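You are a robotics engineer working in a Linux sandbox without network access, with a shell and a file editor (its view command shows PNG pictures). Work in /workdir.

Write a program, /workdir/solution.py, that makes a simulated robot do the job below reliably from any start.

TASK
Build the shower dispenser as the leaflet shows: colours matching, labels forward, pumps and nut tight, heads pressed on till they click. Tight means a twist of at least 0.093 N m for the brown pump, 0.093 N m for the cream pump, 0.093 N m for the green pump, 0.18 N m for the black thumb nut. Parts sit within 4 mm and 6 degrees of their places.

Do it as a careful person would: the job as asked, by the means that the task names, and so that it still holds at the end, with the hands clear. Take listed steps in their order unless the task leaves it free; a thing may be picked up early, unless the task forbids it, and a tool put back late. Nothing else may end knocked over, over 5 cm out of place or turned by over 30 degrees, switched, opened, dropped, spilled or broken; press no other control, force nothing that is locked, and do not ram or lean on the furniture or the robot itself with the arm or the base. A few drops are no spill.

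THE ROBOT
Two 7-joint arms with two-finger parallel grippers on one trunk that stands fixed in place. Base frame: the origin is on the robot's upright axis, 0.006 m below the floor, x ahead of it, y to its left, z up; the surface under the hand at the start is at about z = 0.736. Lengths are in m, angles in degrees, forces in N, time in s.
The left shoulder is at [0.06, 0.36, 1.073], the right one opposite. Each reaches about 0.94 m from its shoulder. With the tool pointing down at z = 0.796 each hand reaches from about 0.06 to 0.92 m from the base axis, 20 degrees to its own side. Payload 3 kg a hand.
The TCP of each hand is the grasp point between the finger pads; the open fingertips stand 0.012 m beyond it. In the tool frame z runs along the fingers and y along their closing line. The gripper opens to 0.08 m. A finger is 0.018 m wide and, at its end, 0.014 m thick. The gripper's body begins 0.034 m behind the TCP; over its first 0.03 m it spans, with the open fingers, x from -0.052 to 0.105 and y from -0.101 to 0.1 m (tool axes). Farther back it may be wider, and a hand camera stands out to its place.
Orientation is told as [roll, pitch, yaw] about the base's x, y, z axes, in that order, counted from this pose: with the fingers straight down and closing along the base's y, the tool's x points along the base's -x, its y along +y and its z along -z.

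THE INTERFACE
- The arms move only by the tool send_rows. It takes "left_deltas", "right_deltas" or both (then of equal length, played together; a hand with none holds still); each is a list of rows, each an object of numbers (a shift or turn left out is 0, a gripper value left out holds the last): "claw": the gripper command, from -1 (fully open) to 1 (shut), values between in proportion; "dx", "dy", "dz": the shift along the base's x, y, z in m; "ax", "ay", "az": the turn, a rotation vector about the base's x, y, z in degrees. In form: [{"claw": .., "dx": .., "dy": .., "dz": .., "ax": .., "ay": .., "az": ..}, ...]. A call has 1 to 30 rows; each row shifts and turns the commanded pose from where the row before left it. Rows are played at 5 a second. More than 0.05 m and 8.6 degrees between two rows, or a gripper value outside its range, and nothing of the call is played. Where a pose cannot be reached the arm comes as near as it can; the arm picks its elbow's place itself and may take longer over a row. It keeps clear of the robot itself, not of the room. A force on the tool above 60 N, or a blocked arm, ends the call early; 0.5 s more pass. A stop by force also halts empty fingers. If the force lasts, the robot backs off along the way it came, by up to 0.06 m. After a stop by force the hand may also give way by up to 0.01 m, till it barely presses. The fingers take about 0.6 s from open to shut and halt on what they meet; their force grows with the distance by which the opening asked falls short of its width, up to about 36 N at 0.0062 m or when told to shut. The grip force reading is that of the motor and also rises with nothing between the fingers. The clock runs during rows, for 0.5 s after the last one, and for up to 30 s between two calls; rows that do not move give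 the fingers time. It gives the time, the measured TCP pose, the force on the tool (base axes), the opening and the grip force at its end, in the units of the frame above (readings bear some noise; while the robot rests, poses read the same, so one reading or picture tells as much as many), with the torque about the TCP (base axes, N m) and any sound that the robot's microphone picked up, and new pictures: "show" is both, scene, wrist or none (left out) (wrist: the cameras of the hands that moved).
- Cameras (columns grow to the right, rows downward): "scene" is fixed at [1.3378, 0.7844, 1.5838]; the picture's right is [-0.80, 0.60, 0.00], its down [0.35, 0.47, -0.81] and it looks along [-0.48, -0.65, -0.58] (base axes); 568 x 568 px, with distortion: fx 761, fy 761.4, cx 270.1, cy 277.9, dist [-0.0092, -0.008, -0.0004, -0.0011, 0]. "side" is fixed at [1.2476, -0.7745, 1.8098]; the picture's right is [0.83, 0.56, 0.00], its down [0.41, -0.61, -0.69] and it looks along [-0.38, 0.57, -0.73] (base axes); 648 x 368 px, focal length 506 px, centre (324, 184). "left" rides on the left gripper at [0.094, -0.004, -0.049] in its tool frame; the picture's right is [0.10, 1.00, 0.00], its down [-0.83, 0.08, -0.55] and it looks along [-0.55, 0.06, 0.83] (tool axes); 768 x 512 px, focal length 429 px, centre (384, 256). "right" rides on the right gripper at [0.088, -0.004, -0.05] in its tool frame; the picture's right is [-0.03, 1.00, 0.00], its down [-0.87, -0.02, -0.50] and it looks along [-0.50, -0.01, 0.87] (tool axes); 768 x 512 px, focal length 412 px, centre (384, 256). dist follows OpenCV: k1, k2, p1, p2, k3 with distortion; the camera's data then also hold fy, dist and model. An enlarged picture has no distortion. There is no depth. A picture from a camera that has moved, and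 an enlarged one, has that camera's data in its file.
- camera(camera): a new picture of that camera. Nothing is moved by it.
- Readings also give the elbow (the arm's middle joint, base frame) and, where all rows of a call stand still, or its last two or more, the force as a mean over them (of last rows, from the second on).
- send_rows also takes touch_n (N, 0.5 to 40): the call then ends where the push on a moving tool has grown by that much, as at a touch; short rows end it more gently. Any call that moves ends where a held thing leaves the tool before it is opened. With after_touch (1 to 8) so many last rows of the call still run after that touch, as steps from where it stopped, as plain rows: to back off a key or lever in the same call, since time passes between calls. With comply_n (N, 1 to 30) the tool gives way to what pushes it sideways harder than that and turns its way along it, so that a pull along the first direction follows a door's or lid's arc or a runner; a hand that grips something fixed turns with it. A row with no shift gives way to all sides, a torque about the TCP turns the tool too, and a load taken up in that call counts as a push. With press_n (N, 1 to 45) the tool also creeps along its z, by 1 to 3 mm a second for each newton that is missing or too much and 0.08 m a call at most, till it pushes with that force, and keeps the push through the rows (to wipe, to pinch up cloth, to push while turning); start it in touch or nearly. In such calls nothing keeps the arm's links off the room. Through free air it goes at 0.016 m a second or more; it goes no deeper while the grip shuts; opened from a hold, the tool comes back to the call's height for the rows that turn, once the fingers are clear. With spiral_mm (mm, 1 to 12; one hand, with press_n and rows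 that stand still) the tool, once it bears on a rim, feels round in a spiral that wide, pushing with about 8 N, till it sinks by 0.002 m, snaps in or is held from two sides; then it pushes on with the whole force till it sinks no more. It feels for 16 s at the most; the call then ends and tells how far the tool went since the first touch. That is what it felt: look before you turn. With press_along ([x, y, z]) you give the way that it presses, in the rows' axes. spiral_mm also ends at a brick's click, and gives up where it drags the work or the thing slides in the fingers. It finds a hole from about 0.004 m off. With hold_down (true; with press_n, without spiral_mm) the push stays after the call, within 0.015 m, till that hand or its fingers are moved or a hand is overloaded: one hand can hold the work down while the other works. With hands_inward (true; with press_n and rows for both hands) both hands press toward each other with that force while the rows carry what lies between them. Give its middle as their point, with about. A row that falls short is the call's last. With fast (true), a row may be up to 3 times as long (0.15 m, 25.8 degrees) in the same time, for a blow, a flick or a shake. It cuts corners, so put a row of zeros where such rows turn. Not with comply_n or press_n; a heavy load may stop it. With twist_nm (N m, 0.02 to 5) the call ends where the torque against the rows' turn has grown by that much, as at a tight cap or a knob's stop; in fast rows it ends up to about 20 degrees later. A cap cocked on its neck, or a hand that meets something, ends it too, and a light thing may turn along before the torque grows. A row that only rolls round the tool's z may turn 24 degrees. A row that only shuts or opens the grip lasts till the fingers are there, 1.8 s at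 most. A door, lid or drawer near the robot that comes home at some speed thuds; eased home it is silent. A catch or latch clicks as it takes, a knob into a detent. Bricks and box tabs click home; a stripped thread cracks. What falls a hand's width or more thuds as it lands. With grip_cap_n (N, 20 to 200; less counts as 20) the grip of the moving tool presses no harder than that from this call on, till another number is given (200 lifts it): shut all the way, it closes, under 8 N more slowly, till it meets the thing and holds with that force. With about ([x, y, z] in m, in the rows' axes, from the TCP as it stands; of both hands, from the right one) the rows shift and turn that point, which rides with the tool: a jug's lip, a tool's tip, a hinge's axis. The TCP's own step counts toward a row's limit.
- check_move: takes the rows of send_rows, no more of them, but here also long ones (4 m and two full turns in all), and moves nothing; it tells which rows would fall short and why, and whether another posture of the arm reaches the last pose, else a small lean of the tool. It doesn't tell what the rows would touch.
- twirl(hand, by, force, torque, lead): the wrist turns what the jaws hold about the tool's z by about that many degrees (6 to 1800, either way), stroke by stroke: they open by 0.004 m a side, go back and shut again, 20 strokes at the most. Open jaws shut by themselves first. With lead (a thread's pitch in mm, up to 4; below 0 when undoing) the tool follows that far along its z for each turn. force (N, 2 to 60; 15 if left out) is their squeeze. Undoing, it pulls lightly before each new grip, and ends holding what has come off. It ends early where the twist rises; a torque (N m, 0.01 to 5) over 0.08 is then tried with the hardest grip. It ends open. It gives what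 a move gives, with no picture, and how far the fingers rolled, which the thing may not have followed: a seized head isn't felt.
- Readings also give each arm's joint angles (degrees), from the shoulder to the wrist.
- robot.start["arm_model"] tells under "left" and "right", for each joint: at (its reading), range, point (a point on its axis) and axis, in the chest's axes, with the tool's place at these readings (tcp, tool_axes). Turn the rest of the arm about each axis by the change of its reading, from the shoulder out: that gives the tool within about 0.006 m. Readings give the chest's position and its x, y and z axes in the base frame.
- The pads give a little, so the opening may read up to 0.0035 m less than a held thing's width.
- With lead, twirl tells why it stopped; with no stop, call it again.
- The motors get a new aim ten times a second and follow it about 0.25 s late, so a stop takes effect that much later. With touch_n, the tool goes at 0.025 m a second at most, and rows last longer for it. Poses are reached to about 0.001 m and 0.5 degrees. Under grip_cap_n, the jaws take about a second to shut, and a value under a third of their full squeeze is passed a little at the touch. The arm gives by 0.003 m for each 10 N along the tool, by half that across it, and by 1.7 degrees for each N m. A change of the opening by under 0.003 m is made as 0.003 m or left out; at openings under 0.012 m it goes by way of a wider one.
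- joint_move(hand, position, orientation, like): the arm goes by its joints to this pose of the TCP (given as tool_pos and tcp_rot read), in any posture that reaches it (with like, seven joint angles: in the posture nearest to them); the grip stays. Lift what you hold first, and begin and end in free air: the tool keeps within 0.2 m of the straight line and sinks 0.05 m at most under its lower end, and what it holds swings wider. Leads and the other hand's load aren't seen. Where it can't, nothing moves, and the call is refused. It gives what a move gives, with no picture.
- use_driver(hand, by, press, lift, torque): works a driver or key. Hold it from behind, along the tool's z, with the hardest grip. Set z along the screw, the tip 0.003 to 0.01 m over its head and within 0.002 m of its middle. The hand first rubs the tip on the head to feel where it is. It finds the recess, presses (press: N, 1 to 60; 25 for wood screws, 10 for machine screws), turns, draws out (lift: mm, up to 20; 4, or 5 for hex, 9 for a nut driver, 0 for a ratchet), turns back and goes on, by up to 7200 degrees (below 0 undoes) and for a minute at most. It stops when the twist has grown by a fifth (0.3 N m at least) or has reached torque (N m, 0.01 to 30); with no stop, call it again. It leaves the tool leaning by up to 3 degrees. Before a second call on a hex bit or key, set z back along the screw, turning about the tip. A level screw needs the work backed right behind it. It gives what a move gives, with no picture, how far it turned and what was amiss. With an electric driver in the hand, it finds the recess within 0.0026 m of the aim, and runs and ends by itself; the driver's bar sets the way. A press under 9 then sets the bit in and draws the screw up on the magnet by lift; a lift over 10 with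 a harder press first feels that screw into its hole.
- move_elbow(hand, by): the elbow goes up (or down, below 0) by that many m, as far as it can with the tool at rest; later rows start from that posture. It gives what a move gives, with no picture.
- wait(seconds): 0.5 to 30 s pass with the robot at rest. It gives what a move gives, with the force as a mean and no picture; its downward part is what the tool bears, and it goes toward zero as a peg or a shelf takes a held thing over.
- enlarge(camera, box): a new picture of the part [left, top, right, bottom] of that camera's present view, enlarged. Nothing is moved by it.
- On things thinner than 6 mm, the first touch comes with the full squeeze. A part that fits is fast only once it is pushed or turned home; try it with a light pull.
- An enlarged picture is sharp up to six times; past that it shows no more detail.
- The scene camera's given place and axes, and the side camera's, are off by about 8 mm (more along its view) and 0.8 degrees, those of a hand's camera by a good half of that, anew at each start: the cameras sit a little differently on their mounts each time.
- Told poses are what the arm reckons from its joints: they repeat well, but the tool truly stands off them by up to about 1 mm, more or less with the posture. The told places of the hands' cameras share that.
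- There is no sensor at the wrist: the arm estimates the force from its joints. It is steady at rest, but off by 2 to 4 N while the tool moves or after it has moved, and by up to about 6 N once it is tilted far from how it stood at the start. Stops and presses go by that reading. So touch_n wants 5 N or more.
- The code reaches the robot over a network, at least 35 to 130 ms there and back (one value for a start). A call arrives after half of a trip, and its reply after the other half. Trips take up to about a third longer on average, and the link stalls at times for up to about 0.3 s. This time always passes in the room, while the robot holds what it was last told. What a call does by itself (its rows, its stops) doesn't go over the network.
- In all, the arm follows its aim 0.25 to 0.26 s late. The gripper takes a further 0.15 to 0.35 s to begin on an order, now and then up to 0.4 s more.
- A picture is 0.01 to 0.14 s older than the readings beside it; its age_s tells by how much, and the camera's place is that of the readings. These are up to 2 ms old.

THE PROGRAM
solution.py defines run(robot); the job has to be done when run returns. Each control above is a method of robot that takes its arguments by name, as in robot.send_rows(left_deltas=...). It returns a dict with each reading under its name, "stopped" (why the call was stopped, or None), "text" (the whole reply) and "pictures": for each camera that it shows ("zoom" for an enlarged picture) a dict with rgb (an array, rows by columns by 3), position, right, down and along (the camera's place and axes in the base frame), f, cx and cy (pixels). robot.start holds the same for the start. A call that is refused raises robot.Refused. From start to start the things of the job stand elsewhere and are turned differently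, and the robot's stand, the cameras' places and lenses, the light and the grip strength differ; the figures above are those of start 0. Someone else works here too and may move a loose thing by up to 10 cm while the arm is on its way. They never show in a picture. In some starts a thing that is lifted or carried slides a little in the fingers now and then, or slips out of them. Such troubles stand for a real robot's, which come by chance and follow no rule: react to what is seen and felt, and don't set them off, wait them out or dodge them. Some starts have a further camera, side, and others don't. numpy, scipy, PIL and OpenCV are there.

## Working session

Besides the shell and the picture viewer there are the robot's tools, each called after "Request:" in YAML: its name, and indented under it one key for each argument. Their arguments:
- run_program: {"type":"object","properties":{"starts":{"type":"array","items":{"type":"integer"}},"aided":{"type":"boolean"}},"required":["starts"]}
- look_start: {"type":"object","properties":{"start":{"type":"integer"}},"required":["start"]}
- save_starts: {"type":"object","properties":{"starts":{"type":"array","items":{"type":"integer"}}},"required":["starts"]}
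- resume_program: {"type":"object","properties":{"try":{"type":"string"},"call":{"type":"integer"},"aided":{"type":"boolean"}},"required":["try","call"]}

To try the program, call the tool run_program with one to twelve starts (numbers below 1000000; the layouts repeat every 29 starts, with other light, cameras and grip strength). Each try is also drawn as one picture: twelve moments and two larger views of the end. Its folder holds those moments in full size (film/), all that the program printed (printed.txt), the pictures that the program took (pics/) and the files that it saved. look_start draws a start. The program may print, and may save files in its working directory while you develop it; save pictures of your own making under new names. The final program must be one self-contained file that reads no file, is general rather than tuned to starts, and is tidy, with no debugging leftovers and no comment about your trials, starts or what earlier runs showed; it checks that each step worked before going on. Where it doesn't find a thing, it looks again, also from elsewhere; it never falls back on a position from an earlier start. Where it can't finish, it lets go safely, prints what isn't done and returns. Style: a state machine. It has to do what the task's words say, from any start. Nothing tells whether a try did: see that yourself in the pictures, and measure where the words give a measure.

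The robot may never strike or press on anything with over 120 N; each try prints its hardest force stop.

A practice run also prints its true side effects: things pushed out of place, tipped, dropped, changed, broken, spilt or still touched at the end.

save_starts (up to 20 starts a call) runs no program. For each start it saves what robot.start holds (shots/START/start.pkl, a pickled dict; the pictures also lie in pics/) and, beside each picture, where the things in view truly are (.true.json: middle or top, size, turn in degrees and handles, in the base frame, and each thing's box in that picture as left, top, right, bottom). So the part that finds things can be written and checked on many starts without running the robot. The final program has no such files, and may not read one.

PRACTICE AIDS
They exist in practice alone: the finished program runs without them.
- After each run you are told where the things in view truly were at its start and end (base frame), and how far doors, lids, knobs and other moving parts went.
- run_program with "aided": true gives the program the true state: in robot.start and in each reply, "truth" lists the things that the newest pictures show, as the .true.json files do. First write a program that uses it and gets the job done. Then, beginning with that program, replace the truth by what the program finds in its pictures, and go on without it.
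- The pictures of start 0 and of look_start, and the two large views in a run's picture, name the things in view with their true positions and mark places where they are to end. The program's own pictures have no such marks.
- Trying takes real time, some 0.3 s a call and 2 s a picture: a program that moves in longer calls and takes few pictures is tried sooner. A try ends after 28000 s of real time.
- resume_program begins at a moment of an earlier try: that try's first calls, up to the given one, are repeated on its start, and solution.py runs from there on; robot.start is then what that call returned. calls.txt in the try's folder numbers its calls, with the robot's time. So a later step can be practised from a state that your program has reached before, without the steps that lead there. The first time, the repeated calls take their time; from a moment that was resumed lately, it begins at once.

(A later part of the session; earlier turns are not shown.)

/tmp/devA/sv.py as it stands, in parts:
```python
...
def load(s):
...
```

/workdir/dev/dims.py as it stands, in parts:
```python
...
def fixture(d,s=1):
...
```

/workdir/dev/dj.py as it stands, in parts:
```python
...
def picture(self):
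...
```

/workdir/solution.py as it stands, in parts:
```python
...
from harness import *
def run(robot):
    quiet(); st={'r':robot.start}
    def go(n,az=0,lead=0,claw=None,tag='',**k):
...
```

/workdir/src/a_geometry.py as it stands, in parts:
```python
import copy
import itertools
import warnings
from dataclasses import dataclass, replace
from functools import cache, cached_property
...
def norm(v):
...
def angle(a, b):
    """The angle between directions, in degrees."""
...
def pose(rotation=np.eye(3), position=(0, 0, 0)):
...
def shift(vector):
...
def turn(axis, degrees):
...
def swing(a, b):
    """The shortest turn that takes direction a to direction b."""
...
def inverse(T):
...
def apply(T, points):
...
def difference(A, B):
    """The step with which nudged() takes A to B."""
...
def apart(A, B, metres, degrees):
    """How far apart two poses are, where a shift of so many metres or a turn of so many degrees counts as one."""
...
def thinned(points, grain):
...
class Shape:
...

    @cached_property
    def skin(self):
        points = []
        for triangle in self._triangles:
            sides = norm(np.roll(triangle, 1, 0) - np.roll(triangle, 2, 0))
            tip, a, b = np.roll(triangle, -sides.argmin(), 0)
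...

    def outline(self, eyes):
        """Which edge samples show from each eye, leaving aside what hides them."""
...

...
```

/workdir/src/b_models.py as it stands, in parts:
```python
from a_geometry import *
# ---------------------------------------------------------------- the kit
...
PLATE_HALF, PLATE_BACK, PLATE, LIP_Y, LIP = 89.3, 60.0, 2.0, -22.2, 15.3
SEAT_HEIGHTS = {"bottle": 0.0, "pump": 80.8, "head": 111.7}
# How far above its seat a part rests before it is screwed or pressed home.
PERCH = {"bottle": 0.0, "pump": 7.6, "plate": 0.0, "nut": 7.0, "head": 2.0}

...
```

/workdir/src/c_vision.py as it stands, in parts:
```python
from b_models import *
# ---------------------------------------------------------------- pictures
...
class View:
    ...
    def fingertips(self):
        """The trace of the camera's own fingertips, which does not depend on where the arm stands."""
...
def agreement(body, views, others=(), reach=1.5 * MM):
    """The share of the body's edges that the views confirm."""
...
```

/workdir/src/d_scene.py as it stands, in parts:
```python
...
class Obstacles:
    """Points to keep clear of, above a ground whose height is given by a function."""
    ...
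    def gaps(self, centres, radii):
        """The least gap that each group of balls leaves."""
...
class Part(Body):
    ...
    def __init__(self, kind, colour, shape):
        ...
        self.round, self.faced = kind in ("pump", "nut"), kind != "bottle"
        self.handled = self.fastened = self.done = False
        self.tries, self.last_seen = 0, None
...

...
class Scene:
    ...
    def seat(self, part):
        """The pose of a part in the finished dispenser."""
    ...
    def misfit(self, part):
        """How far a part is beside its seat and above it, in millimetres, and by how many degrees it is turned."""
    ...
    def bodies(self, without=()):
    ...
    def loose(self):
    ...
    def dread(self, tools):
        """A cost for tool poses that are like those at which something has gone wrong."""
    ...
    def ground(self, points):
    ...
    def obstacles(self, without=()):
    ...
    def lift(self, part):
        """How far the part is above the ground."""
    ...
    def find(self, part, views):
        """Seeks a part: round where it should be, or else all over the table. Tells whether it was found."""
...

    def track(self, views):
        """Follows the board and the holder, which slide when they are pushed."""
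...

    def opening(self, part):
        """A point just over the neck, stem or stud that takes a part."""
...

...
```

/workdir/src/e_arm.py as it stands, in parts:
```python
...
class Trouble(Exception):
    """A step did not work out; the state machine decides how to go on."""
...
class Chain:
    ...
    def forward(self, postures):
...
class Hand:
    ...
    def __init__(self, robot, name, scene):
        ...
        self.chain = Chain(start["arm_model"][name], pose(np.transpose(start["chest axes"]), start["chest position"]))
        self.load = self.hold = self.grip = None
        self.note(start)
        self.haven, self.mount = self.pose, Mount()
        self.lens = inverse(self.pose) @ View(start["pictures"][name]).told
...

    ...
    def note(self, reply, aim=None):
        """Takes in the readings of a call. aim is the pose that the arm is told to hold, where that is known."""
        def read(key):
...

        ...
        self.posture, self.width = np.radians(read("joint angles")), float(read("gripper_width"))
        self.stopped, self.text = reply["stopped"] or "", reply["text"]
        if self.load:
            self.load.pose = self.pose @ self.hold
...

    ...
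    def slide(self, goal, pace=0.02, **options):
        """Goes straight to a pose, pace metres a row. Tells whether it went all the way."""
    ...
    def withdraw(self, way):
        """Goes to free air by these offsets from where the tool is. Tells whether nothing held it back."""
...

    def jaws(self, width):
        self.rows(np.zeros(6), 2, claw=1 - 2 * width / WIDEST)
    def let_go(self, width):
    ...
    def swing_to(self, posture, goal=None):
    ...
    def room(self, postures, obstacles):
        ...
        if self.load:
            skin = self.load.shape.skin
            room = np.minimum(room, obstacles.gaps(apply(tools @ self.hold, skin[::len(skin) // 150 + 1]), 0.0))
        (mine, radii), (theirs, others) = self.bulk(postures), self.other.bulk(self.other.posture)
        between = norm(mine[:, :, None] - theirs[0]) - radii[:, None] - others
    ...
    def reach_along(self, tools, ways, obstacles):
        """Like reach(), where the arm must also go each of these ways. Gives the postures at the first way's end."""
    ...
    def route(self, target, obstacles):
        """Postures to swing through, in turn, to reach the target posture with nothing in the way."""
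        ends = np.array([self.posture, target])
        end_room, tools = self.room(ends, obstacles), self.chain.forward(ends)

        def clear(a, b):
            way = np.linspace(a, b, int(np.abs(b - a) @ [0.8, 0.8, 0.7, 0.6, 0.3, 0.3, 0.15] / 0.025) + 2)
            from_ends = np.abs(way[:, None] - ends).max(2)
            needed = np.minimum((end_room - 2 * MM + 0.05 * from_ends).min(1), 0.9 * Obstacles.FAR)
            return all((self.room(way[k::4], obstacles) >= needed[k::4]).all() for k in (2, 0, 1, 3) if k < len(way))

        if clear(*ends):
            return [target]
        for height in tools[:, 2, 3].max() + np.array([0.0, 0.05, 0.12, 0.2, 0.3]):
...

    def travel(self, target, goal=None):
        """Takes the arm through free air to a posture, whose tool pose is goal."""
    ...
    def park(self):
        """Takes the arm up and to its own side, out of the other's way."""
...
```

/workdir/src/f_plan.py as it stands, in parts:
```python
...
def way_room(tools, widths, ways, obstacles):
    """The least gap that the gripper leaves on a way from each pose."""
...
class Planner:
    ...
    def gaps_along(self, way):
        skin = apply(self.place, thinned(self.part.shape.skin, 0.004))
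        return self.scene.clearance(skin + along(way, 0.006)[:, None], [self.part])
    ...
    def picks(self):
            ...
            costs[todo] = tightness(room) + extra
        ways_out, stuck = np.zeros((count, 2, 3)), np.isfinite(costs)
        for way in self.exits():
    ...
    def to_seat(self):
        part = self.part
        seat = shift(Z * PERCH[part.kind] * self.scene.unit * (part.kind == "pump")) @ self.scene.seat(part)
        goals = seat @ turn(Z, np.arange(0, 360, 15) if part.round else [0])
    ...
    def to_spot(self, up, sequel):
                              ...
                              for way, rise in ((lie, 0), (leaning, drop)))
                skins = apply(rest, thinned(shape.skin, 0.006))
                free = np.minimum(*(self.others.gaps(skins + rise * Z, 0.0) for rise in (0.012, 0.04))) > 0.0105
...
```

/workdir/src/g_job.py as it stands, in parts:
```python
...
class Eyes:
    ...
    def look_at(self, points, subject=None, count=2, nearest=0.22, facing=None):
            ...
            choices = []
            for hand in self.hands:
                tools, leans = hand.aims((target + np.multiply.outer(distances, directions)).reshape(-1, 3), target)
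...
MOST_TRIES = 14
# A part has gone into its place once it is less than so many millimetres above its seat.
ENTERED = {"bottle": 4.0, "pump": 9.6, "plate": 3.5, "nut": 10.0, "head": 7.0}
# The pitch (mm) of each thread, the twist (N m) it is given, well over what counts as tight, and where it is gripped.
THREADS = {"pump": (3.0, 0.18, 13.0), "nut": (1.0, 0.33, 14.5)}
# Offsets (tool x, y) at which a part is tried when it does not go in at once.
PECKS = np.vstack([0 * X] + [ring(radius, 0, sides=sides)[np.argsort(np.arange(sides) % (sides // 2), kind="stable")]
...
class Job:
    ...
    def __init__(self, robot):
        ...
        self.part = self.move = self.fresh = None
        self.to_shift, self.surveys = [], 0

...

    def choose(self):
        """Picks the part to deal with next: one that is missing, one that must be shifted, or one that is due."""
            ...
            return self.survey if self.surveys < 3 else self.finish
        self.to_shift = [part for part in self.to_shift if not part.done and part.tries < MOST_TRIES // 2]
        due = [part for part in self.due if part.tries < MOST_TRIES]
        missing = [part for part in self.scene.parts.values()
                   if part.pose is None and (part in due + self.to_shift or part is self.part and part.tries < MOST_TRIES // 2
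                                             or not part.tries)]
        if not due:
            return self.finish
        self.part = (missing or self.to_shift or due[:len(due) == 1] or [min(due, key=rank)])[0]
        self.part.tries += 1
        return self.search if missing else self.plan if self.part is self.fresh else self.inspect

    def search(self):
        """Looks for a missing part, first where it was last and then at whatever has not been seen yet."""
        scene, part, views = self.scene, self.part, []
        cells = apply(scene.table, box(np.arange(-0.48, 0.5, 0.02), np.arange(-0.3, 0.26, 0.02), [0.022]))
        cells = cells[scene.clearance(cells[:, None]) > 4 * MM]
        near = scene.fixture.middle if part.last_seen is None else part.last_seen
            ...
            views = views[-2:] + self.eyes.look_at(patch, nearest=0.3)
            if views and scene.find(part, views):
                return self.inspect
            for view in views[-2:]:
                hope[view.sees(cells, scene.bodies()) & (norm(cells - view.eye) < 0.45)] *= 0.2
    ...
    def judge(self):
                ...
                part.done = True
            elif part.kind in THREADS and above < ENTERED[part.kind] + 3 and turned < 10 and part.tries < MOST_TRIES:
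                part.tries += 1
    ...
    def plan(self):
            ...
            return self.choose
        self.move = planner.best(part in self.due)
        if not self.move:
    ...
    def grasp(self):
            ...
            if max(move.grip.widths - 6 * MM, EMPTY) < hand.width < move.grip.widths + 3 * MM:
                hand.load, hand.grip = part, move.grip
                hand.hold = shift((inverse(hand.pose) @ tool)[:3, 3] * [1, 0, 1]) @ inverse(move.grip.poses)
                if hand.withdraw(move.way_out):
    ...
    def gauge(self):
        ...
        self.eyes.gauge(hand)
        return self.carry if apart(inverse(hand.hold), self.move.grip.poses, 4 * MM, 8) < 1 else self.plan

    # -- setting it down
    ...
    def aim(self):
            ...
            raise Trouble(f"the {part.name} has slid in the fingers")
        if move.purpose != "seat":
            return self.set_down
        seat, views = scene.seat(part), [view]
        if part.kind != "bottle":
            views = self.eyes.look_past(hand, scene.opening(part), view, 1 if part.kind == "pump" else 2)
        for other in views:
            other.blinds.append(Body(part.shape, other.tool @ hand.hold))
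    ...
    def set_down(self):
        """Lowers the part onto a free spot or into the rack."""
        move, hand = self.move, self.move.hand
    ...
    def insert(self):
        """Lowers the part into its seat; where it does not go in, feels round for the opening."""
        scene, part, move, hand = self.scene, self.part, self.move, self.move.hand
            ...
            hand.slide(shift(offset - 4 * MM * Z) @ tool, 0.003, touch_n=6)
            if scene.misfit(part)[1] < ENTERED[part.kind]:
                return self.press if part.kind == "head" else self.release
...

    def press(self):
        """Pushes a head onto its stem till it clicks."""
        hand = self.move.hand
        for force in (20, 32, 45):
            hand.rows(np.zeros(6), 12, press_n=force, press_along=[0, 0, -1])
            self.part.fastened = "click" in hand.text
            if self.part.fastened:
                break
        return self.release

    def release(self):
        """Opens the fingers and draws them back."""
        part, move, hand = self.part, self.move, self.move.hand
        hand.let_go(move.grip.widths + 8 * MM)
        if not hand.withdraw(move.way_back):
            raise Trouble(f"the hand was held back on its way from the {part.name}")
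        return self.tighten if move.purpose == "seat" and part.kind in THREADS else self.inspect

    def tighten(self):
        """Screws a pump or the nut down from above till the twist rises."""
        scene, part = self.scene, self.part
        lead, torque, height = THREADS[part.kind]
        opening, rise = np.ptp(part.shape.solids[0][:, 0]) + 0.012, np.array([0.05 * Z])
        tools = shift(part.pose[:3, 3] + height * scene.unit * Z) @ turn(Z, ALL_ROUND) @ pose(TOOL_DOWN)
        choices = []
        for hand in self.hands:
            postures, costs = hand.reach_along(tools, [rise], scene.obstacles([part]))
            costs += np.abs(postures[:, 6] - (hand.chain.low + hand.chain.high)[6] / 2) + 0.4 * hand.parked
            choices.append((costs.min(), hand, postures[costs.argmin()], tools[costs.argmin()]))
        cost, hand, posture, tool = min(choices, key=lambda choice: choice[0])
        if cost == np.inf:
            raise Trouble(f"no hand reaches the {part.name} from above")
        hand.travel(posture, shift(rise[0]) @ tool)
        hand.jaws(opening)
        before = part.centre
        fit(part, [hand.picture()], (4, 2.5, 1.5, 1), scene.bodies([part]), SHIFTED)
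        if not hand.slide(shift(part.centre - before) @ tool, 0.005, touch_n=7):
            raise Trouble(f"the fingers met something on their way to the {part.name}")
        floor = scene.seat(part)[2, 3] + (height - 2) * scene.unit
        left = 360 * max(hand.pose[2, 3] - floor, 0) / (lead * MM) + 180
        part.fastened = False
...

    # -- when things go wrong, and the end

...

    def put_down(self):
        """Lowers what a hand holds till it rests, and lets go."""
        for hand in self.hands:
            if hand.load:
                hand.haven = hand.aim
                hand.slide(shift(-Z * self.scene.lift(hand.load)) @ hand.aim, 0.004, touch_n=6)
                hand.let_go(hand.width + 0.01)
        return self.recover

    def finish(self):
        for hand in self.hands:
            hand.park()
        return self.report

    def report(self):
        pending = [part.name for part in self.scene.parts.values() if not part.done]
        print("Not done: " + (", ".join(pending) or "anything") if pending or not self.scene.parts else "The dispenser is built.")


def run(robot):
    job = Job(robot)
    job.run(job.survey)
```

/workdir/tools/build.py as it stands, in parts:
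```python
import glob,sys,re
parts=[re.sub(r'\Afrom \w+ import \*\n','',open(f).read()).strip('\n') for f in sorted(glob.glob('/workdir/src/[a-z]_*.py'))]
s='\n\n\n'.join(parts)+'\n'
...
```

```bash
cd /workdir && cat > tools/ed.py <<'E'
def sub(f,*pairs):
    p='/workdir/src/'+f+'.py' if '/' not in f else f; s=open(p).read()
    for a,b in zip(pairs[::2],pairs[1::2]):
        assert s.count(a)==1,(s.count(a),a); s=s.replace(a,b)
    open(p,'w').write(s)
def between(f,a,b,new):
    """replace from marker a up to (not including) marker b"""
    p='/workdir/src/'+f+'.py'; s=open(p).read(); assert s.count(a)==1,(s.count(a),a)
    i=s.index(a); j=s.index(b,i+1) if b else len(s); open(p,'w').write(s[:i]+new+s[j:])
E
cd tools; python - <<'E'
from ed import *
sub('b_models','"head": 111.7}','"head": 113.9}',
'''# How far above its seat a part rests before it is screwed or pressed home.
PERCH = {"bottle": 0.0, "pump": 7.6, "plate": 0.0, "nut": 7.0, "head": 2.0}''','''PUMP_PERCH = 7.0  # how far above its seat a pump rests before it is screwed home''')
sub('a_geometry','''    def outline(self, eyes):''','''    @cached_property
    def rough_skin(self):
        return thinned(self.skin, np.clip(np.sqrt(len(self.skin) / 500), 1, 2.2) * self.grain)

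    def outline(self, eyes):''')
sub('f_plan','PERCH[part.kind] * self.scene.unit','PUMP_PERCH * self.scene.unit',
 'thinned(self.part.shape.skin, 0.004)','self.part.shape.rough_skin','thinned(shape.skin, 0.006)','shape.rough_skin')
sub('e_arm','''            skin = self.load.shape.skin
            room = np.minimum(room, obstacles.gaps(apply(tools @ self.hold, skin[::len(skin) // 150 + 1]), 0.0))
''','''            room = np.minimum(room, obstacles.gaps(apply(tools @ self.hold, self.load.shape.rough_skin), 0.0))
''','''        self.stopped, self.text = reply["stopped"] or "", reply["text"]
''','''        self.stopped = reply["stopped"] or ""
        self.clicked |= re.search("heard.*(snap|click)", reply["text"]) is not None
''','''        self.load = self.hold = self.grip = None
''','''        self.load = self.hold = self.grip = None
        self.clicked = False
''')
sub('a_geometry','import itertools\n','import itertools\nimport re\n')
between('e_arm','        def clear(a, b):','        if clear(*ends):','''        def clear(a, b):
            way = np.linspace(a, b, int(np.abs(b - a) @ [0.8, 0.8, 0.7, 0.6, 0.3, 0.3, 0.15] / 0.005) + 2)
            from_ends = np.abs(way[:, None] - ends).max(2)
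            needed = np.minimum((end_room + 0.05 * from_ends).min(1), 0.9 * Obstacles.FAR)
            batches = [slice(k, None, 20) for k in (10, 0, 5, 15)] + [needed < 0.015]
            return all((self.room(way[k], obstacles) >= needed[k]).all() for k in batches if len(way[k]))

''')
sub('e_arm','''self.chain.forward(ends)

''','''self.chain.forward(ends)
        end_room -= np.clip(0.3 * end_room, 0.7 * MM, 2 * MM)

''')
between('e_arm','    def travel(self','    def choose(self','''    def swing(self, start, end, goal=None):
        """Goes from one posture to another, in legs that are short and nearly straight."""
        path = self.chain.forward(np.linspace(start, end, 9))[:, :3, 3]
        bulge, change = path - np.linspace(path[0], path[-1], 9), np.abs(end - start)
        if (change < [0.8, 0.8, 0.8, 0.8, 1.0, 1.0, 2.5]).all() and norm(bulge).max() < 0.1 and bulge[:, 2].min() > -0.03:
            try:
                return self.swing_to(end, goal)
            except self.robot.Refused:
                if change.max() < 0.2:
                    raise
        self.swing(start, (start + end) / 2)
        return self.swing((start + end) / 2, end, goal)

    def travel(self, target, goal=None):
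        """Takes the arm through free air to a posture, whose tool pose is goal."""
        if goal is not self.berth and not self.other.load:
            self.other.park()
        stops = self.route(target, self.scene.obstacles(without=[self.load]))
        for start, end in itertools.pairwise([self.posture] + stops):
            self.swing(start, end, goal if end is target else None)

''')
between('f_plan','        ways_out, stuck =','        for hand in self.hands:','''        ways_out, squeeze = np.zeros((count, 2, 3)), np.full(count, np.inf)
        for rank, way in enumerate(self.exits()):
            todo = np.flatnonzero(np.isfinite(costs) & (squeeze > 0.1 + 0.03 * rank))
            cost = tightness(way_room(tools[todo], grips.widths[todo], way, self.others)) + 0.03 * rank
            better = cost < squeeze[todo]
            ways_out[todo[better]], squeeze[todo[better]] = way, cost[better]
        costs = np.maximum(costs, squeeze) + grips.costs + (angle(tools[:, :3, 2], -Z) / 70) ** 2 + self.scene.dread(tools)
        keep, picks = np.flatnonzero(np.isfinite(costs)), []
''')
sub('d_scene','self.handled = self.fastened = self.done = False','self.handled = self.fastened = self.done = self.sought = False')
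between('g_job','# A part has gone','# The pitch','''# A part has gone into its place once it is less than so many millimetres above its goal.
ENTERED = {"bottle": 4.0, "pump": 2.0, "plate": 3.5, "nut": 10.0, "head": 5.5}
''')
sub('g_job','self.to_shift, self.surveys = [], 0','self.to_shift, self.surveys, self.setbacks = [], 0, 0')
between('g_job','        self.to_shift = [part for part in self.to_shift if','    def search','''        due = [part for part in self.due if part.tries < MOST_TRIES]
        if not due:
            return self.finish
        missing = [part for part in self.scene.parts.values() if part.pose is None and (part in due or not part.sought)]
        self.to_shift = [part for part in self.to_shift if part in self.scene.loose() and part.tries < MOST_TRIES // 2]
        if missing or self.to_shift or len(due) == 1:
            self.part = (missing + self.to_shift + due)[0]
        else:
            self.part = min(due, key=rank)
        self.part.tries += 1
        if missing:
            return self.search
        return self.plan if self.part is self.fresh else self.inspect

''')
sub('g_job','''            if views and scene.find(part, views):
                return self.inspect
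''','''            part.sought = not (views and scene.find(part, views))
            if not part.sought:
                return self.inspect
''','above < ENTERED[part.kind] + 3 and turned < 10','above < 12.5 and turned < 10',
'planner.best(part in self.due)','planner.best(part in self.due and not (planner.holder and self.setbacks > 2))',
'''                hand.load, hand.grip = part, move.grip
''','''                hand.load, hand.grip, hand.clicked, self.setbacks = part, move.grip, False, 0
''','''        return self.carry if apart(inverse(hand.hold), self.move.grip.poses, 4 * MM, 8) < 1 else self.plan
''','''        as_meant = apart(inverse(hand.hold), self.move.grip.poses, 4 * MM, 8) < 1
        return self.carry if as_meant and not self.setbacks else self.plan
''','''        if move.purpose != "seat":
            return self.set_down
''','''        if move.purpose != "seat":
            on_board = inverse(scene.fixture.pose) @ move.goal
            scene.track([view])
            move.goal = scene.fixture.pose @ on_board
            return self.insert if move.purpose == "rack" else self.set_down
''','"""Lowers the part onto a free spot or into the rack."""','"""Lowers the part onto a free spot."""',
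'"""Lowers the part into its seat; where it does not go in, feels round for the opening."""','"""Lowers the part into its seat or the rack; where it does not go in, feels round for the opening."""',
'if scene.misfit(part)[1] < ENTERED[part.kind]:','if hand.pose[2, 3] - tool[2, 3] < ENTERED[part.kind] * scene.unit:')
between('g_job','    def press(self):','    # -- when things go wrong','''    def press(self):
        """Pushes the head that the fingers hold onto its stem."""
        self.part.fastened = self.move.hand.press_down()
        return self.release

    def release(self):
        """Opens the fingers and draws them back."""
        part, move, hand = self.part, self.move, self.move.hand
        hand.let_go(move.grip.widths + 8 * MM)
        if not hand.withdraw(move.way_back):
            raise Trouble(f"the hand was held back on its way from the {part.name}")
        if move.purpose != "seat" or part.fastened:
            return self.inspect
        return {"pump": self.tighten, "nut": self.tighten, "head": self.push}.get(part.kind, self.inspect)

    # -- fastening it

    def hover(self, point, opening):
        """Brings a hand upright over a point of the part. Gives the hand, and its pose for where the point is seen."""
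        scene, part, choices = self.scene, self.part, []
        tools = shift(point) @ turn(Z, ALL_ROUND) @ pose(TOOL_DOWN)
        for hand in self.hands:
            postures, costs = hand.reach_along(tools, [HOVER], scene.obstacles([part]))
            costs += np.abs(postures[:, 6] - (hand.chain.low + hand.chain.high)[6] / 2) + 0.4 * hand.parked
            choices.append((costs.min(), hand, postures[costs.argmin()], tools[costs.argmin()]))
        cost, hand, posture, tool = min(choices, key=lambda choice: choice[0])
        if cost == np.inf:
            raise Trouble(f"no hand reaches the {part.name} from above")
        hand.travel(posture, shift(HOVER[0]) @ tool)
        hand.jaws(opening)
        before = part.centre
        fit(part, [hand.picture()], (4, 2.5, 1.5, 1), scene.bodies([part]), SHIFTED)
        return hand, shift(part.centre - before) @ tool

    def push(self):
        """Pushes a head that has not clicked yet with the shut fingertips."""
        hand, tool = self.hover(self.part.pose[:3, 3] + (HEAD * self.scene.unit + 0.016) * Z, 0)
        self.part.fastened = hand.slide(tool, 0.005, touch_n=7) and hand.press_down()
        hand.withdraw(HOVER)
        return self.inspect

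    def tighten(self):
        """Screws a pump or the nut down from above till the twist rises."""
        scene, part = self.scene, self.part
        lead, torque, height = THREADS[part.kind]
        opening = np.ptp(part.shape.solids[0][:, 0]) + 0.012
        hand, tool = self.hover(part.pose[:3, 3] + height * scene.unit * Z, opening)
        if not hand.slide(tool, 0.005, touch_n=7):
            raise Trouble(f"the fingers met something on their way to the {part.name}")
        floor = scene.seat(part)[2, 3] + (height - 2) * scene.unit
        left = 360 * max(hand.pose[2, 3] - floor, 0) / (lead * MM) + 180
        part.fastened = False
        while left > 30 and not part.fastened:
            reply = self.robot.twirl(hand=hand.name, by=float(min(left, 1800)), force=20, torque=torque, lead=lead)
            hand.note(reply)
            part.fastened = "rose" in hand.stopped
            left = 0 if hand.stopped else left - max(reply["fingers rolled"], 90)
        part.pose = shift(hand.pose[:3, 3] - height * scene.unit * Z)
        hand.jaws(opening)
        hand.withdraw(HOVER)
        return self.inspect

''')
sub('g_job','''# Offsets (tool x, y)''','''HOVER = np.array([0.05 * Z])
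# Offsets (tool x, y)''','''            self.part.tries += 1
            return self.gauge if self.part.tries % 4 else self.put_down
''','''            self.setbacks += 1
            return self.gauge if self.setbacks < 6 else self.put_down
''')
between('g_job','    def put_down(self):','def run(robot)','''    def put_down(self):
        """Lowers what the hand holds till it rests, and lets go."""
        hand = next(hand for hand in self.hands if hand.load)
        hand.haven = hand.aim
        try:
            hand.slide(shift(-Z * self.scene.lift(hand.load)) @ hand.aim, 0.004, touch_n=6)
        finally:
            hand.let_go(hand.width + 0.01)
        return self.recover

    def finish(self):
        """Takes both hands clear of the work."""
        for hand in self.hands:
            hand.park()
        return self.report

    def report(self):
        """Tells what is left undone."""
        pending = [part.name for part in self.scene.parts.values() if not part.done]
        if not self.scene.parts:
            print("Nothing is done: the holder was not found.")
        elif pending:
            print("Not done:", ", ".join(pending))
        else:
            print("The dispenser is built.")


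''')
sub('e_arm','''    def jaws(self, width):''','''    def press_down(self):
        """Pushes down, first gently and then hard, till a click is heard. Tells whether it was."""
        for force in (22, 40):
            if not self.clicked and self.slide(shift(-0.045 * Z) @ self.aim, 0.004, touch_n=force):
                break
        return self.clicked

    def jaws(self, width):''')
between('d_scene','    def track(self','    def opening','''    def follow(self, body, views, riders=()):
        """The step by which a body that slides on the table, with its riders, has moved from where it should be."""
        others, before = [other for other in self.bodies() if other is not body], body.pose
        places = [(agreement(body, views, others), before)]
        for reaches in ((4, 2.5, 1.5), (25, 15, 8, 4, 2)):
            fit(body, views, reaches, others, NUDGED if reaches[0] < 10 else LEVEL, riders=riders)
            places.append((agreement(body, views, others) - 0.15 * (reaches[0] > 10), body.pose))
            if places[-1][0] > 0.55:
                break
        body.move(difference(body.pose, before), riders)
        return difference(before, max(places, key=lambda item: item[0] * (item[0] > 0.4))[1])

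    def track(self, views):
        """Follows the board and the holder, which slide when they are pushed, and what stands on them."""
        built = [part for part in self.parts.values() if part.done]
        lying = [part for part in self.loose() if self.lift(part) < 0.01 and self.ground(part.centre) > self.table[2, 3]]
        self.fixture.move(self.follow(self.fixture, views), [self.holder] + built + lying)
        self.holder.move(self.follow(self.holder, views, built), built)

''')
E
cd ..; echo 12 > LIMIT; python tools/build.py dev; python -m pyflakes solution.py 2>/dev/null | head; cat dev/t12.py; cat tools/par.sh
```

```text
2409 lines
# offline planning over the layouts
from t13 import *
def rest(S,p,m):
    if m.purpose=='drag': return shift(m.way_out[-1])@p.pose
    g=m.goal.copy()
    if m.purpose=='rack': g[2,3]=S.at(RACK_HOLES[0])[2]; return g
    if tilt(g)<30: g=about(apply(g,p.core),swing(g[:3,2],Z))@g
    g[2,3]-=apply(g,p.shape.corners)[:,2].min()-S.fixture.pose[2,3]; return g
if __name__=='__main__':
  for s in map(int,sys.argv[1:]):
    S,H=setup(s); t0=time.time(); o=[]
    for p in S.parts.values(): p.faced=True; p.n=0
    early=[p for p in S.loose() if boxed_in(S,H,p)]; last=None
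    while S.loose():
        t1=time.time(); kind=min((p.kind for p in S.loose()),key=STEPS.index)
        ps=early or [p for p in S.loose() if p.kind==kind]; due=not early
        P=Planner(S,H,last) if last in ps else min((Planner(S,H,p) for p in ps),key=lambda P:P.pick_cost); p=P.part
        if not P.picks and (b:=hindrance(S,H,p)): p=b; P=Planner(S,H,b); due=False
        m=P.best(due); p.n+=1; txt=('' if due else '!')+p.colour[0]+p.kind[:2]+':'; last=p
        if not m or p.n>5: txt+='FAIL(%d,%d)'%(len(P.exits()),len(P.picks)); m=None
        else: txt+='%s%s%d/%.1f'%(m.hand.name[0].upper(),{'seat':'','rack':'k','spot':'r','drag':'DRAG'}[m.purpose],round(m.grip.leans),m.cost)
        if not m or m.purpose=='seat': p.pose=S.seat(p) if m else None; p.done=True
        else: p.pose=rest(S,p,m)
        if p in early and (p.done or not boxed_in(S,H,p)): early.remove(p)
        if not(p.done and m and m.cost<3): o.append(txt+('(%ds)'%(time.time()-t1) if time.time()-t1>10 else ''))
    print(s,'%.0fs'%(time.time()-t0),*o,flush=True)
#!/bin/bash
# par.sh script args...: split args over two processes
export OPENBLAS_NUM_THREADS=1; f=$1; shift; a=("$@"); n=$(( (${#a[@]}+1)/2 ))
python $f "${a[@]:0:$n}" > /tmp/o1 2>&1 & python $f "${a[@]:$n}" > /tmp/o2 2>&1; wait; cat /tmp/o1 /tmp/o2
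```

```bash
cd /workdir/tools; python - <<'E'
from ed import *
sub('g_job','''        self.part.fastened = hand.slide(tool, 0.005''','''        hand.clicked = False
        self.part.fastened = hand.slide(tool, 0.005''')
E
cd ..; python tools/build.py dev; cd dev; ../tools/par.sh t12.py 0 1 3 4
```

```text
2410 lines
0 97s !gbo:Rr0/1.4(11s) !spl:Rr20/4.4 cbo:Rr110/1.4 cbo:Rr50/2.1 bpu:Lk80/5.1 cpu:Rr110/1.7 cpu:R50/4.7 gpu:Lr100/6.8 gpu:Rk80/4.7 bnu:Lr20/4.0 ghe:Lr20/3.5
1 84s !ghe:Rr10/1.2 !spl:RDRAG34/2.4 bpu:Lr100/2.7 gpu:Lk90/5.8 cpu:Lk90/5.9 spl:Rr15/3.0 bnu:Lr10/2.3 che:Lr10/2.5
3 84s !bpu:RDRAG78/4.2 !ghe:RDRAG19/1.5 !ghe:Rr20/1.6 cpu:R100/3.9 bpu:Rk90/5.4 gpu:Rk50/4.3
4 91s !che:Lr20/2.4 !spl:RDRAG19/1.5 bbo:Rr100/4.0 bbo:Lr70/3.9 gpu:L70/4.0 bpu:Lr80/1.6 cpu:Lk70/4.6 ghe:Lr140/1.4 ghe:Lr120/2.3 ghe:Lr80/4.6
```

Request:
run_program:
  starts: [0,1,2,3]
  aided: true

```text
start 0: the program ran to its end; ended at 1489 s after 657 calls; force stops 0; side effects: none; picture: runs/027_start0/film.png
truly, at the start (base frame, m): brown dispenser bottle middle [0.706, -0.244, 0.791], turned 164.0 degrees; cream dispenser bottle middle [0.661, -0.431, 0.759], turned -171.0 degrees; green dispenser bottle middle [0.763, -0.188, 0.791], turned -144.0 degrees; lock plate middle [0.885, -0.047, 0.753], turned -122.0 degrees; brown pump middle [0.794, 0.072, 0.76], turned -75.0 degrees; cream pump middle [0.581, 0.054, 0.751], turned 37.0 degrees; green pump middle [0.597, 0.198, 0.76], turned -72.0 degrees; black thumb nut middle [0.88, 0.155, 0.744], turned -157.0 degrees; brown pump head middle [0.71, 0.221, 0.754], turned -96.0 degrees; cream pump head middle [0.724, 0.287, 0.754], turned -102.0 degrees; green pump head middle [0.727, 0.145, 0.754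], turned 70.0 degrees; shower dispenser leaflet middle [0.452, -0.058, 0.86], turned 96.0 degrees; dispenser holder middle [0.709, -0.029, 0.805], turned 96.0 degrees; dispenser work board middle [0.739, -0.026, 0.775], turned 96.0 degrees
truly, at the end (base frame, m): brown dispenser bottle middle [0.721, -0.091, 0.798], turned 90.0 degrees; cream dispenser bottle middle [0.72, -0.029, 0.798], turned 91.0 degrees; green dispenser bottle middle [0.719, 0.033, 0.798], turned 90.0 degrees; lock plate middle [0.703, -0.03, 0.858], turned 91.0 degrees; brown pump middle [0.721, -0.091, 0.821], turned 138.0 degrees; cream pump middle [0.72, -0.029, 0.821], turned -38.0 degrees; green pump middle [0.719, 0.033, 0.821], turned 36.0 degrees; black thumb nut middle [0.673, -0.03, 0.86], turned 68.0 degrees; brown pump head middle [0.734, -0.091, 0.876], turned 91.0 degrees; cream pump head middle [0.733, -0.029, 0.876], turned 91.0 degrees; green pump head middle [0.732, 0.033, 0.876], turned 91.0 degrees
Trouble: the left arm finds no clear way
Trouble: the left arm finds no clear way
The dispenser is built.
END t=1489 real 1611

start 1: the program ran to its end; ended at 1456 s after 706 calls; force stops 0; side effects: the hand isn't clear of shower set pump1; picture: runs/027_start1/film.png
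truly, at the start (base frame, m): brown dispenser bottle middle [0.654, -0.174, 0.791], turned -39.0 degrees; cream dispenser bottle middle [0.738, -0.399, 0.782], turned 109.0 degrees; green dispenser bottle middle [0.65, -0.252, 0.791], turned 155.0 degrees; lock plate middle [0.898, -0.101, 0.75], turned 177.0 degrees; brown pump middle [0.565, 0.224, 0.76], turned -135.0 degrees; cream pump middle [0.544, 0.138, 0.752], turned -47.0 degrees; green pump middle [0.637, 0.229, 0.76], turned 62.0 degrees; black thumb nut middle [0.842, 0.208, 0.744], turned -146.0 degrees; brown pump head middle [0.515, 0.273, 0.746], turned -75.0 degrees; cream pump head middle [0.732, 0.11, 0.754], turned 75.0 degrees; green pump head middle [0.758, 0.013, 0.754], turned 144.0 degrees; shower dispenser leaflet middle [0.413, -0.036, 0.869], turned 94.0 degrees; dispenser holder middle [0.672, -0.016, 0.805], turned 94.0 degrees; dispenser work board middle [0.702, -0.014, 0.775], turned 94.0 degrees
truly, at the end (base frame, m): brown dispenser bottle middle [0.694, -0.088, 0.798], turned 97.0 degrees; cream dispenser bottle middle [0.686, -0.027, 0.798], turned 97.0 degrees; green dispenser bottle middle [0.678, 0.035, 0.798], turned 97.0 degrees; lock plate middle [0.781, -0.272, 0.753], turned 120.0 degrees; brown pump middle [0.694, -0.088, 0.827], turned -118.0 degrees; cream pump middle [0.686, -0.027, 0.823], turned -80.0 degrees; green pump middle [0.678, 0.035, 0.821], turned 11.0 degrees; black thumb nut middle [0.842, 0.208, 0.744], turned -146.0 degrees; brown pump head middle [0.515, 0.273, 0.746], turned -75.0 degrees; cream pump head middle [0.732, 0.11, 0.754], turned 75.0 degrees; green pump head middle [0.62, -0.332, 0.754], turned 152.0 degrees; dispenser holder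 middle [0.675, -0.028, 0.805], turned 97.0 degrees; dispenser work board middle [0.702, -0.014, 0.775], turned 94.0 degrees; shower dispenser leaflet middle [0.388, -0.049, 0.869], turned 102.0 degrees
Trouble: the fingers did not get the brown pump
Trouble: the left arm was stopped: stopped (left hand): the arm was blocked (forearm on something outside); th
Trouble: the fingers did not get the brown pump
Trouble: it found no way there; nothing moved
Trouble: the cream pump was not found
Trouble: it found no way there; nothing moved
STOPPED
END t=1456 real 1494

start 2: the program ran to its end; ended at 1542 s after 795 calls; force stops 0; side effects: none; picture: runs/027_start2/film.png
truly, at the start (base frame, m): brown dispenser bottle middle [0.643, -0.194, 0.787], turned 156.0 degrees; cream dispenser bottle middle [0.537, -0.39, 0.778], turned 115.0 degrees; green dispenser bottle middle [0.562, -0.295, 0.787], turned -111.0 degrees; lock plate middle [0.751, -0.238, 0.747], turned 39.0 degrees; brown pump middle [0.57, 0.27, 0.754], turned -128.0 degrees; cream pump middle [0.676, 0.161, 0.754], turned -33.0 degrees; green pump middle [0.701, 0.243, 0.754], turned -66.0 degrees; black thumb nut middle [0.774, 0.135, 0.746], turned 16.0 degrees; brown pump head middle [0.814, 0.069, 0.748], turned 105.0 degrees; cream pump head middle [0.549, 0.059, 0.748], turned -120.0 degrees; green pump head middle [0.764, 0.038, 0.748], turned 166.0 degrees; shower dispenser leaflet middle [0.379, 0.047, 0.853], turned 87.0 degrees; dispenser holder middle [0.65, -0.001, 0.801], turned 87.0 degrees; dispenser work board middle [0.681, -0.002, 0.77], turned 87.0 degrees; blue pyjama top middle [0.586, -0.557, 0.765], its own corners (two of the hem, then the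 upper outer ends) [[0.585, -0.477, 0.735], [0.59, -0.55, 0.735], [0.485, -0.601, 0.735], [0.665, -0.505, 0.735]], the middle of its top edge [0.559, -0.64, 0.739], 21% lying open; pyjama basket middle [0.577, -0.553, 0.771], turned 177.0 degrees
truly, at the end (base frame, m): brown dispenser bottle middle [0.643, -0.064, 0.794], turned 75.0 degrees; cream dispenser bottle middle [0.659, -0.001, 0.794], turned 76.0 degrees; green dispenser bottle middle [0.675, 0.062, 0.794], turned 76.0 degrees; lock plate middle [0.641, 0.004, 0.856], turned 75.0 degrees; brown pump middle [0.643, -0.064, 0.818], turned 70.0 degrees; cream pump middle [0.659, -0.001, 0.818], turned -176.0 degrees; green pump middle [0.675, 0.062, 0.818], turned -3.0 degrees; black thumb nut middle [0.612, 0.011, 0.859], turned -89.0 degrees; brown pump head middle [0.657, -0.067, 0.875], turned 79.0 degrees; cream pump head middle [0.673, -0.005, 0.875], turned 76.0 degrees; green pump head middle [0.688, 0.059, 0.875], turned 75.0 degrees
Trouble: the right arm finds no clear way
Trouble: the brown pump does not go into its place
Trouble: the brown pump does not go into its place
Trouble: the brown pump does not go into its place
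Trouble: the brown pump does not go into its place
Trouble: the brown pump does not go into its place
The dispenser is built.
END t=1542 real 1797

start 3: the program ran to its end; ended at 1035 s after 487 calls; force stops 0; side effects: none; picture: runs/027_start3/film.png
truly, at the start (base frame, m): brown dispenser bottle middle [0.834, 0.268, 0.781], turned 104.0 degrees; cream dispenser bottle middle [0.815, 0.073, 0.781], turned -78.0 degrees; green dispenser bottle middle [0.826, 0.169, 0.781], turned 68.0 degrees; lock plate middle [0.556, 0.025, 0.74], turned -178.0 degrees; brown pump middle [0.77, -0.309, 0.748], turned 17.0 degrees; cream pump middle [0.675, -0.227, 0.748], turned -54.0 degrees; green pump middle [0.77, -0.372, 0.748], turned -19.0 degrees; black thumb nut middle [0.562, -0.275, 0.74], turned 37.0 degrees; brown pump head middle [0.549, -0.164, 0.742], turned -157.0 degrees; cream pump head middle [0.573, -0.099, 0.742], turned -148.0 degrees; green pump head middle [0.825, -0.058, 0.742], turned 180.0 degrees
truly, at the end (base frame, m): brown dispenser bottle middle [0.715, 0.005, 0.789], turned -106.0 degrees; cream dispenser bottle middle [0.698, -0.058, 0.789], turned -105.0 degrees; green dispenser bottle middle [0.681, -0.122, 0.789], turned -106.0 degrees; lock plate middle [0.556, 0.025, 0.74], turned -178.0 degrees; brown pump middle [0.715, 0.005, 0.813], turned 66.0 degrees; cream pump middle [0.698, -0.058, 0.813], turned 53.0 degrees; green pump middle [0.769, -0.378, 0.746], turned -104.0 degrees; black thumb nut middle [0.562, -0.274, 0.74], turned 37.0 degrees; brown pump head middle [0.549, -0.163, 0.742], turned -158.0 degrees; cream pump head middle [0.574, -0.099, 0.742], turned -149.0 degrees; green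 pump head middle [0.561, -0.374, 0.742], turned 89.0 degrees; dispenser holder middle [0.709, -0.062, 0.796], turned -105.0 degrees; dispenser work board middle [0.686, -0.057, 0.764], turned -97.0 degrees; shower dispenser leaflet middle [0.96, -0.065, 0.85], turned -93.0 degrees
Trouble: the left arm finds no clear way
Trouble: the left arm finds no clear way
Trouble: the left arm finds no clear way
Trouble: the left arm finds no clear way
Trouble: the left arm finds no clear way
Trouble: the left arm finds no clear way
STOPPED
END t=1034 real 1145
```

```bash
cd /workdir; for s in 0 1; do echo == $s; python tools/lg.py 027_start$s -q | cut -c1-130; done
```

```text
== 0
4 PLAN spl spot right lean 25 w 2.0 cost 4.4 [ 56. -22. 18.]
17 PLAN bbo seat right lean 0 w 21.5 cost 0.6 [ 0. 0. 96.]
23 INSER bbo misfit 0.4 0.4 0.3 False pecks 1
30 PLAN gbo seat right lean 0 w 21.5 cost 0.8 [ 0. 0. 96.]
36 INSER gbo misfit 0.5 -0.1 0.2 False pecks 1
43 PLAN cbo spot right lean 110 w 44.9 cost 1.6 [-0. -4. 59.]
54 PLAN cbo spot right lean 60 w 44.9 cost 2.1 [-0. -3. 62.]
65 PLAN cbo seat right lean 0 w 21.5 cost 0.6 [ 0. 0. 96.]
71 INSER cbo misfit 0.3 0.5 0.2 False pecks 1
78 PLAN bpu rack left lean 90 w 6.3 cost 5.3 [ 1. 3. 37.]
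84 INSER bpu misfit 250.8 -1.4 0.1 False pecks 1
89 PLAN bpu seat right lean 0 w 29.6 cost 1.6 [ 0. 0. 13.]
95 INSER bpu misfit 1.4 5.2 0.1 False pecks 2
97 TIGHT bpu misfit 0.4 1.1 0.0 cpu 0
103 PLAN cpu spot right lean 120 w 29.6 cost 2.1 [0. 4. 6.]
114 PLAN cpu rack right lean 60 w 29.6 cost 2.3 [ 0. 4. 11.]
120 INSER cpu misfit 189.1 -15.9 0.2 False pecks 1
125 PLAN cpu seat left lean 0 w 29.6 cost 1.7 [ 0. 0. 13.]
131 INSER cpu misfit 1.6 5.3 0.2 False pecks 2
133 TIGHT cpu misfit 3.4 0.5 0.0 cpu 0
139 PLAN gpu spot left lean 100 w 3.8 cost 7.5 [ 1. 3. -63.]
143 Trouble: the left arm finds no clear way
146 PLAN gpu spot left lean 101 w 4.8 cost 3.4 [ 0. 2. -62.]
147 Trouble: the left arm finds no clear way
150 PLAN gpu spot left lean 101 w 4.8 cost 3.4 [ 0. 2. -62.]
158 PLAN gpu rack right lean 60 w 29.6 cost 2.0 [ 0. 4. 11.]
164 INSER gpu misfit 136.8 -14.8 0.2 False pecks 1
169 PLAN gpu seat left lean 0 w 29.6 cost 1.6 [ 0. 0. 13.]
175 INSER gpu misfit 0.4 4.9 0.2 False pecks 1
177 TIGHT gpu misfit 0.6 0.3 0.0 cpu 0
184 PLAN spl seat right lean 0 w 2.0 cost 1.4 [ 31. -22. 18.]
190 INSER spl misfit 0.5 -0.2 0.1 False pecks 1
197 PLAN bnu spot left lean 20 w 23.1 cost 3.4 [-2. 0. 19.]
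208 PLAN bnu seat right lean 0 w 23.1 cost 1.2 [ 0. 0. 16.]
214 INSER bnu misfit 1.7 7.3 0.0 False pecks 3
216 TIGHT bnu misfit 0.5 2.2 0.0 cpu 0
222 PLAN bhe seat left lean 10 w 24.0 cost 1.1 [-0. 1. 19.]
228 INSER bhe misfit 0.6 2.1 0.2 False pecks 1
229 #568 l [0.0, 0.0, -45.0] {touch_n: 22} z 0.8852 F [-0.9, -0.1, 1.1] w 22.8 g 35.8 STOP row 6: touch | heard: snap
236 PLAN che seat left lean 0 w 24.0 cost 0.8 [ 0. 0. 16.]
242 INSER che misfit 0.8 2.1 0.2 False pecks 1
243 #598 l [0.0, 0.0, -45.0] {touch_n: 22} z 0.8834 F [-0.9, -0.3, 1.1] w 23.0 g 35.6 STOP row 5: touch | heard: snap
250 PLAN ghe spot left lean 20 w 24.0 cost 3.6 [ 2. -2. 21.]
261 PLAN ghe seat left lean 10 w 24.0 cost 0.9 [ 0. -1. 19.]
267 INSER ghe misfit 0.6 1.9 0.1 False pecks 1
268 #648 l [0.0, 0.0, -45.0] {touch_n: 22} z 0.8857 F [-0.7, 0.4, 0.7] w 22.8 g 36.3 STOP row 6: touch | heard: snap
274 The dispenser is built.
274 END t=1489 real 1611
== 1
4 PLAN spl spot right lean 35 w 2.0 cost 5.0 [ 57. -22. 18.]
17 PLAN ghe spot right lean 10 w 24.0 cost 2.3 [ 1. 1. 19.]
30 PLAN gbo seat right lean 0 w 21.5 cost 0.7 [ 0. 0. 96.]
36 INSER gbo misfit 0.3 0.5 0.1 False pecks 1
43 PLAN bbo seat right lean 0 w 21.5 cost 0.8 [ 0. 0. 96.]
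49 INSER bbo misfit 1.0 0.5 0.1 False pecks 1
56 PLAN cbo seat right lean 0 w 21.5 cost 0.6 [ 0. 0. 96.]
62 INSER cbo misfit 1.0 -0.2 0.2 False pecks 1
69 PLAN bpu spot left lean 100 w 11.2 cost 4.4 [ 0. 3. -13.]
71 #167 l [12.3, 0.5, -48.6] {touch_n: 7} z 0.8034 F [1.5, 0.2, -0.8] w 23.0 g 0.1 STOP row 5: the arm was blocked (forearm on som
71 Trouble: the fingers did not get the brown pump
77 PLAN bpu spot left lean 100 w 11.2 cost 4.3 [ 0. 3. -13.]
78 #176 l joint   z 0.8108 F [1.4, 0.5, 0.0] w 23.0 g 0.1 STOP stopped: the arm was blocked (forearm on something outside) | the l
78 Trouble: the left arm was stopped: stopped (left hand): the arm was blocked (forearm on something outside); the commanded pose 
84 PLAN bpu spot left lean 100 w 11.2 cost 4.4 [ 0. 3. -13.]
86 Trouble: the fingers did not get the brown pump
91 PLAN gpu rack left lean 90 w 16.8 cost 5.8 [ 7. 19. 8.]
97 INSER gpu misfit 244.7 0.2 0.2 False pecks 1
102 PLAN gpu seat left lean 0 w 29.5 cost 1.1 [ 0. 0. 13.]
108 INSER gpu misfit 0.5 7.0 0.2 False pecks 1
110 TIGHT gpu misfit 0.3 2.1 0.0 cpu 0
116 PLAN cpu rack left lean 90 w 16.8 cost 5.9 [ 3. 20. 8.]
122 INSER cpu misfit 305.1 2.0 0.1 False pecks 1
127 PLAN cpu seat left lean 0 w 29.5 cost 1.1 [ 0. 0. 13.]
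133 INSER cpu misfit 1.1 6.7 0.1 False pecks 1
135 TIGHT cpu misfit 0.9 31.5 0.0 False
136 INSPE cpu LOST[0.686, -0.027, 0.823]
138 SEARC cpu tilt 90.4/0 err [-264.3 220.5 -76.8] yaw 88.7 cpu 14
139 INSPE cpu LOST[0.686, -0.027, 0.823]
141 SEARC cpu LOST[0.686, -0.027, 0.823] cpu 16
141 Trouble: it found no way there; nothing moved
144 SEARC cpu LOST[0.686, -0.027, 0.823] cpu 26
144 Trouble: the cream pump was not found
147 SEARC cpu LOST[0.686, -0.027, 0.823] cpu 14
147 Trouble: it found no way there; nothing moved
150 SEARC cpu LOST[0.686, -0.027, 0.823] cpu 28
150 Trouble: the cream pump was not found
153 SEARC cpu tilt 104.5/0 err [-153.2 -132.2 -70.8] yaw -4.0 cpu 2
154 INSPE cpu LOST[0.686, -0.027, 0.823]
156 SEARC cpu LOST[0.686, -0.027, 0.823] cpu 30
156 Trouble: the cream pump was not found
162 PLAN bpu spot left lean 100 w 3.8 cost 4.5 [ 1. 3. -51.]
164 #553 l [12.5, -8.1, -47.7] {touch_n: 7} z 0.7746 F [0.1, 2.0, 1.0] w 15.8 g 0.1 STOP row 8: the arm was blocked | the left for
164 Trouble: the fingers did not get the brown pump
170 PLAN bpu spot left lean 100 w 3.8 cost 4.6 [ 1. 3. -51.]
172 #566 l [12.5, -8.1, -47.7] {touch_n: 7} z 0.7667 F [0.7, 0.5, -0.7] w 15.8 g 0.1 STOP row 10: the arm was blocked | the left f
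172 Trouble: the fingers did not get the brown pump
178 PLAN bpu spot left lean 100 w 11.2 cost 5.9 [ 0. 3. -13.]
180 #582 l [-58.0, 0.0, 16.0] {touch_n: 15} z 0.7722 F [0.4, -0.5, -1.6] w 10.1 g 46.8 STOP row 3: the arm was blocked (forearm on
180 Trouble: the fingers did not get the brown pump
186 PLAN bpu spot left lean 90 w 11.2 cost 6.2 [ 0. 3. -16.]
197 PLAN bpu seat left lean 60 w 29.5 cost 2.5 [ 0. 4. 11.]
203 INSER bpu misfit 2.9 15.6 0.2 False pecks 19
203 Trouble: the brown pump does not go into its place
206 PLAN bpu seat left lean 63 w 30.8 cost 2.8 [-1. 5. 11.]
209 INSER bpu misfit 1.3 7.1 0.2 False pecks 1
210 #706 l [-35.4, -26.8, 23.0] {touch_n: 15} z 0.8520 F [0.4, 0.8, -1.2] w 38.9 g 0.0 STOP row 1: the arm was blocked (forearm on
210 Trouble: the hand was held back on its way from the brown pump
211 STOPPED
211 END t=1456 real 1494
```

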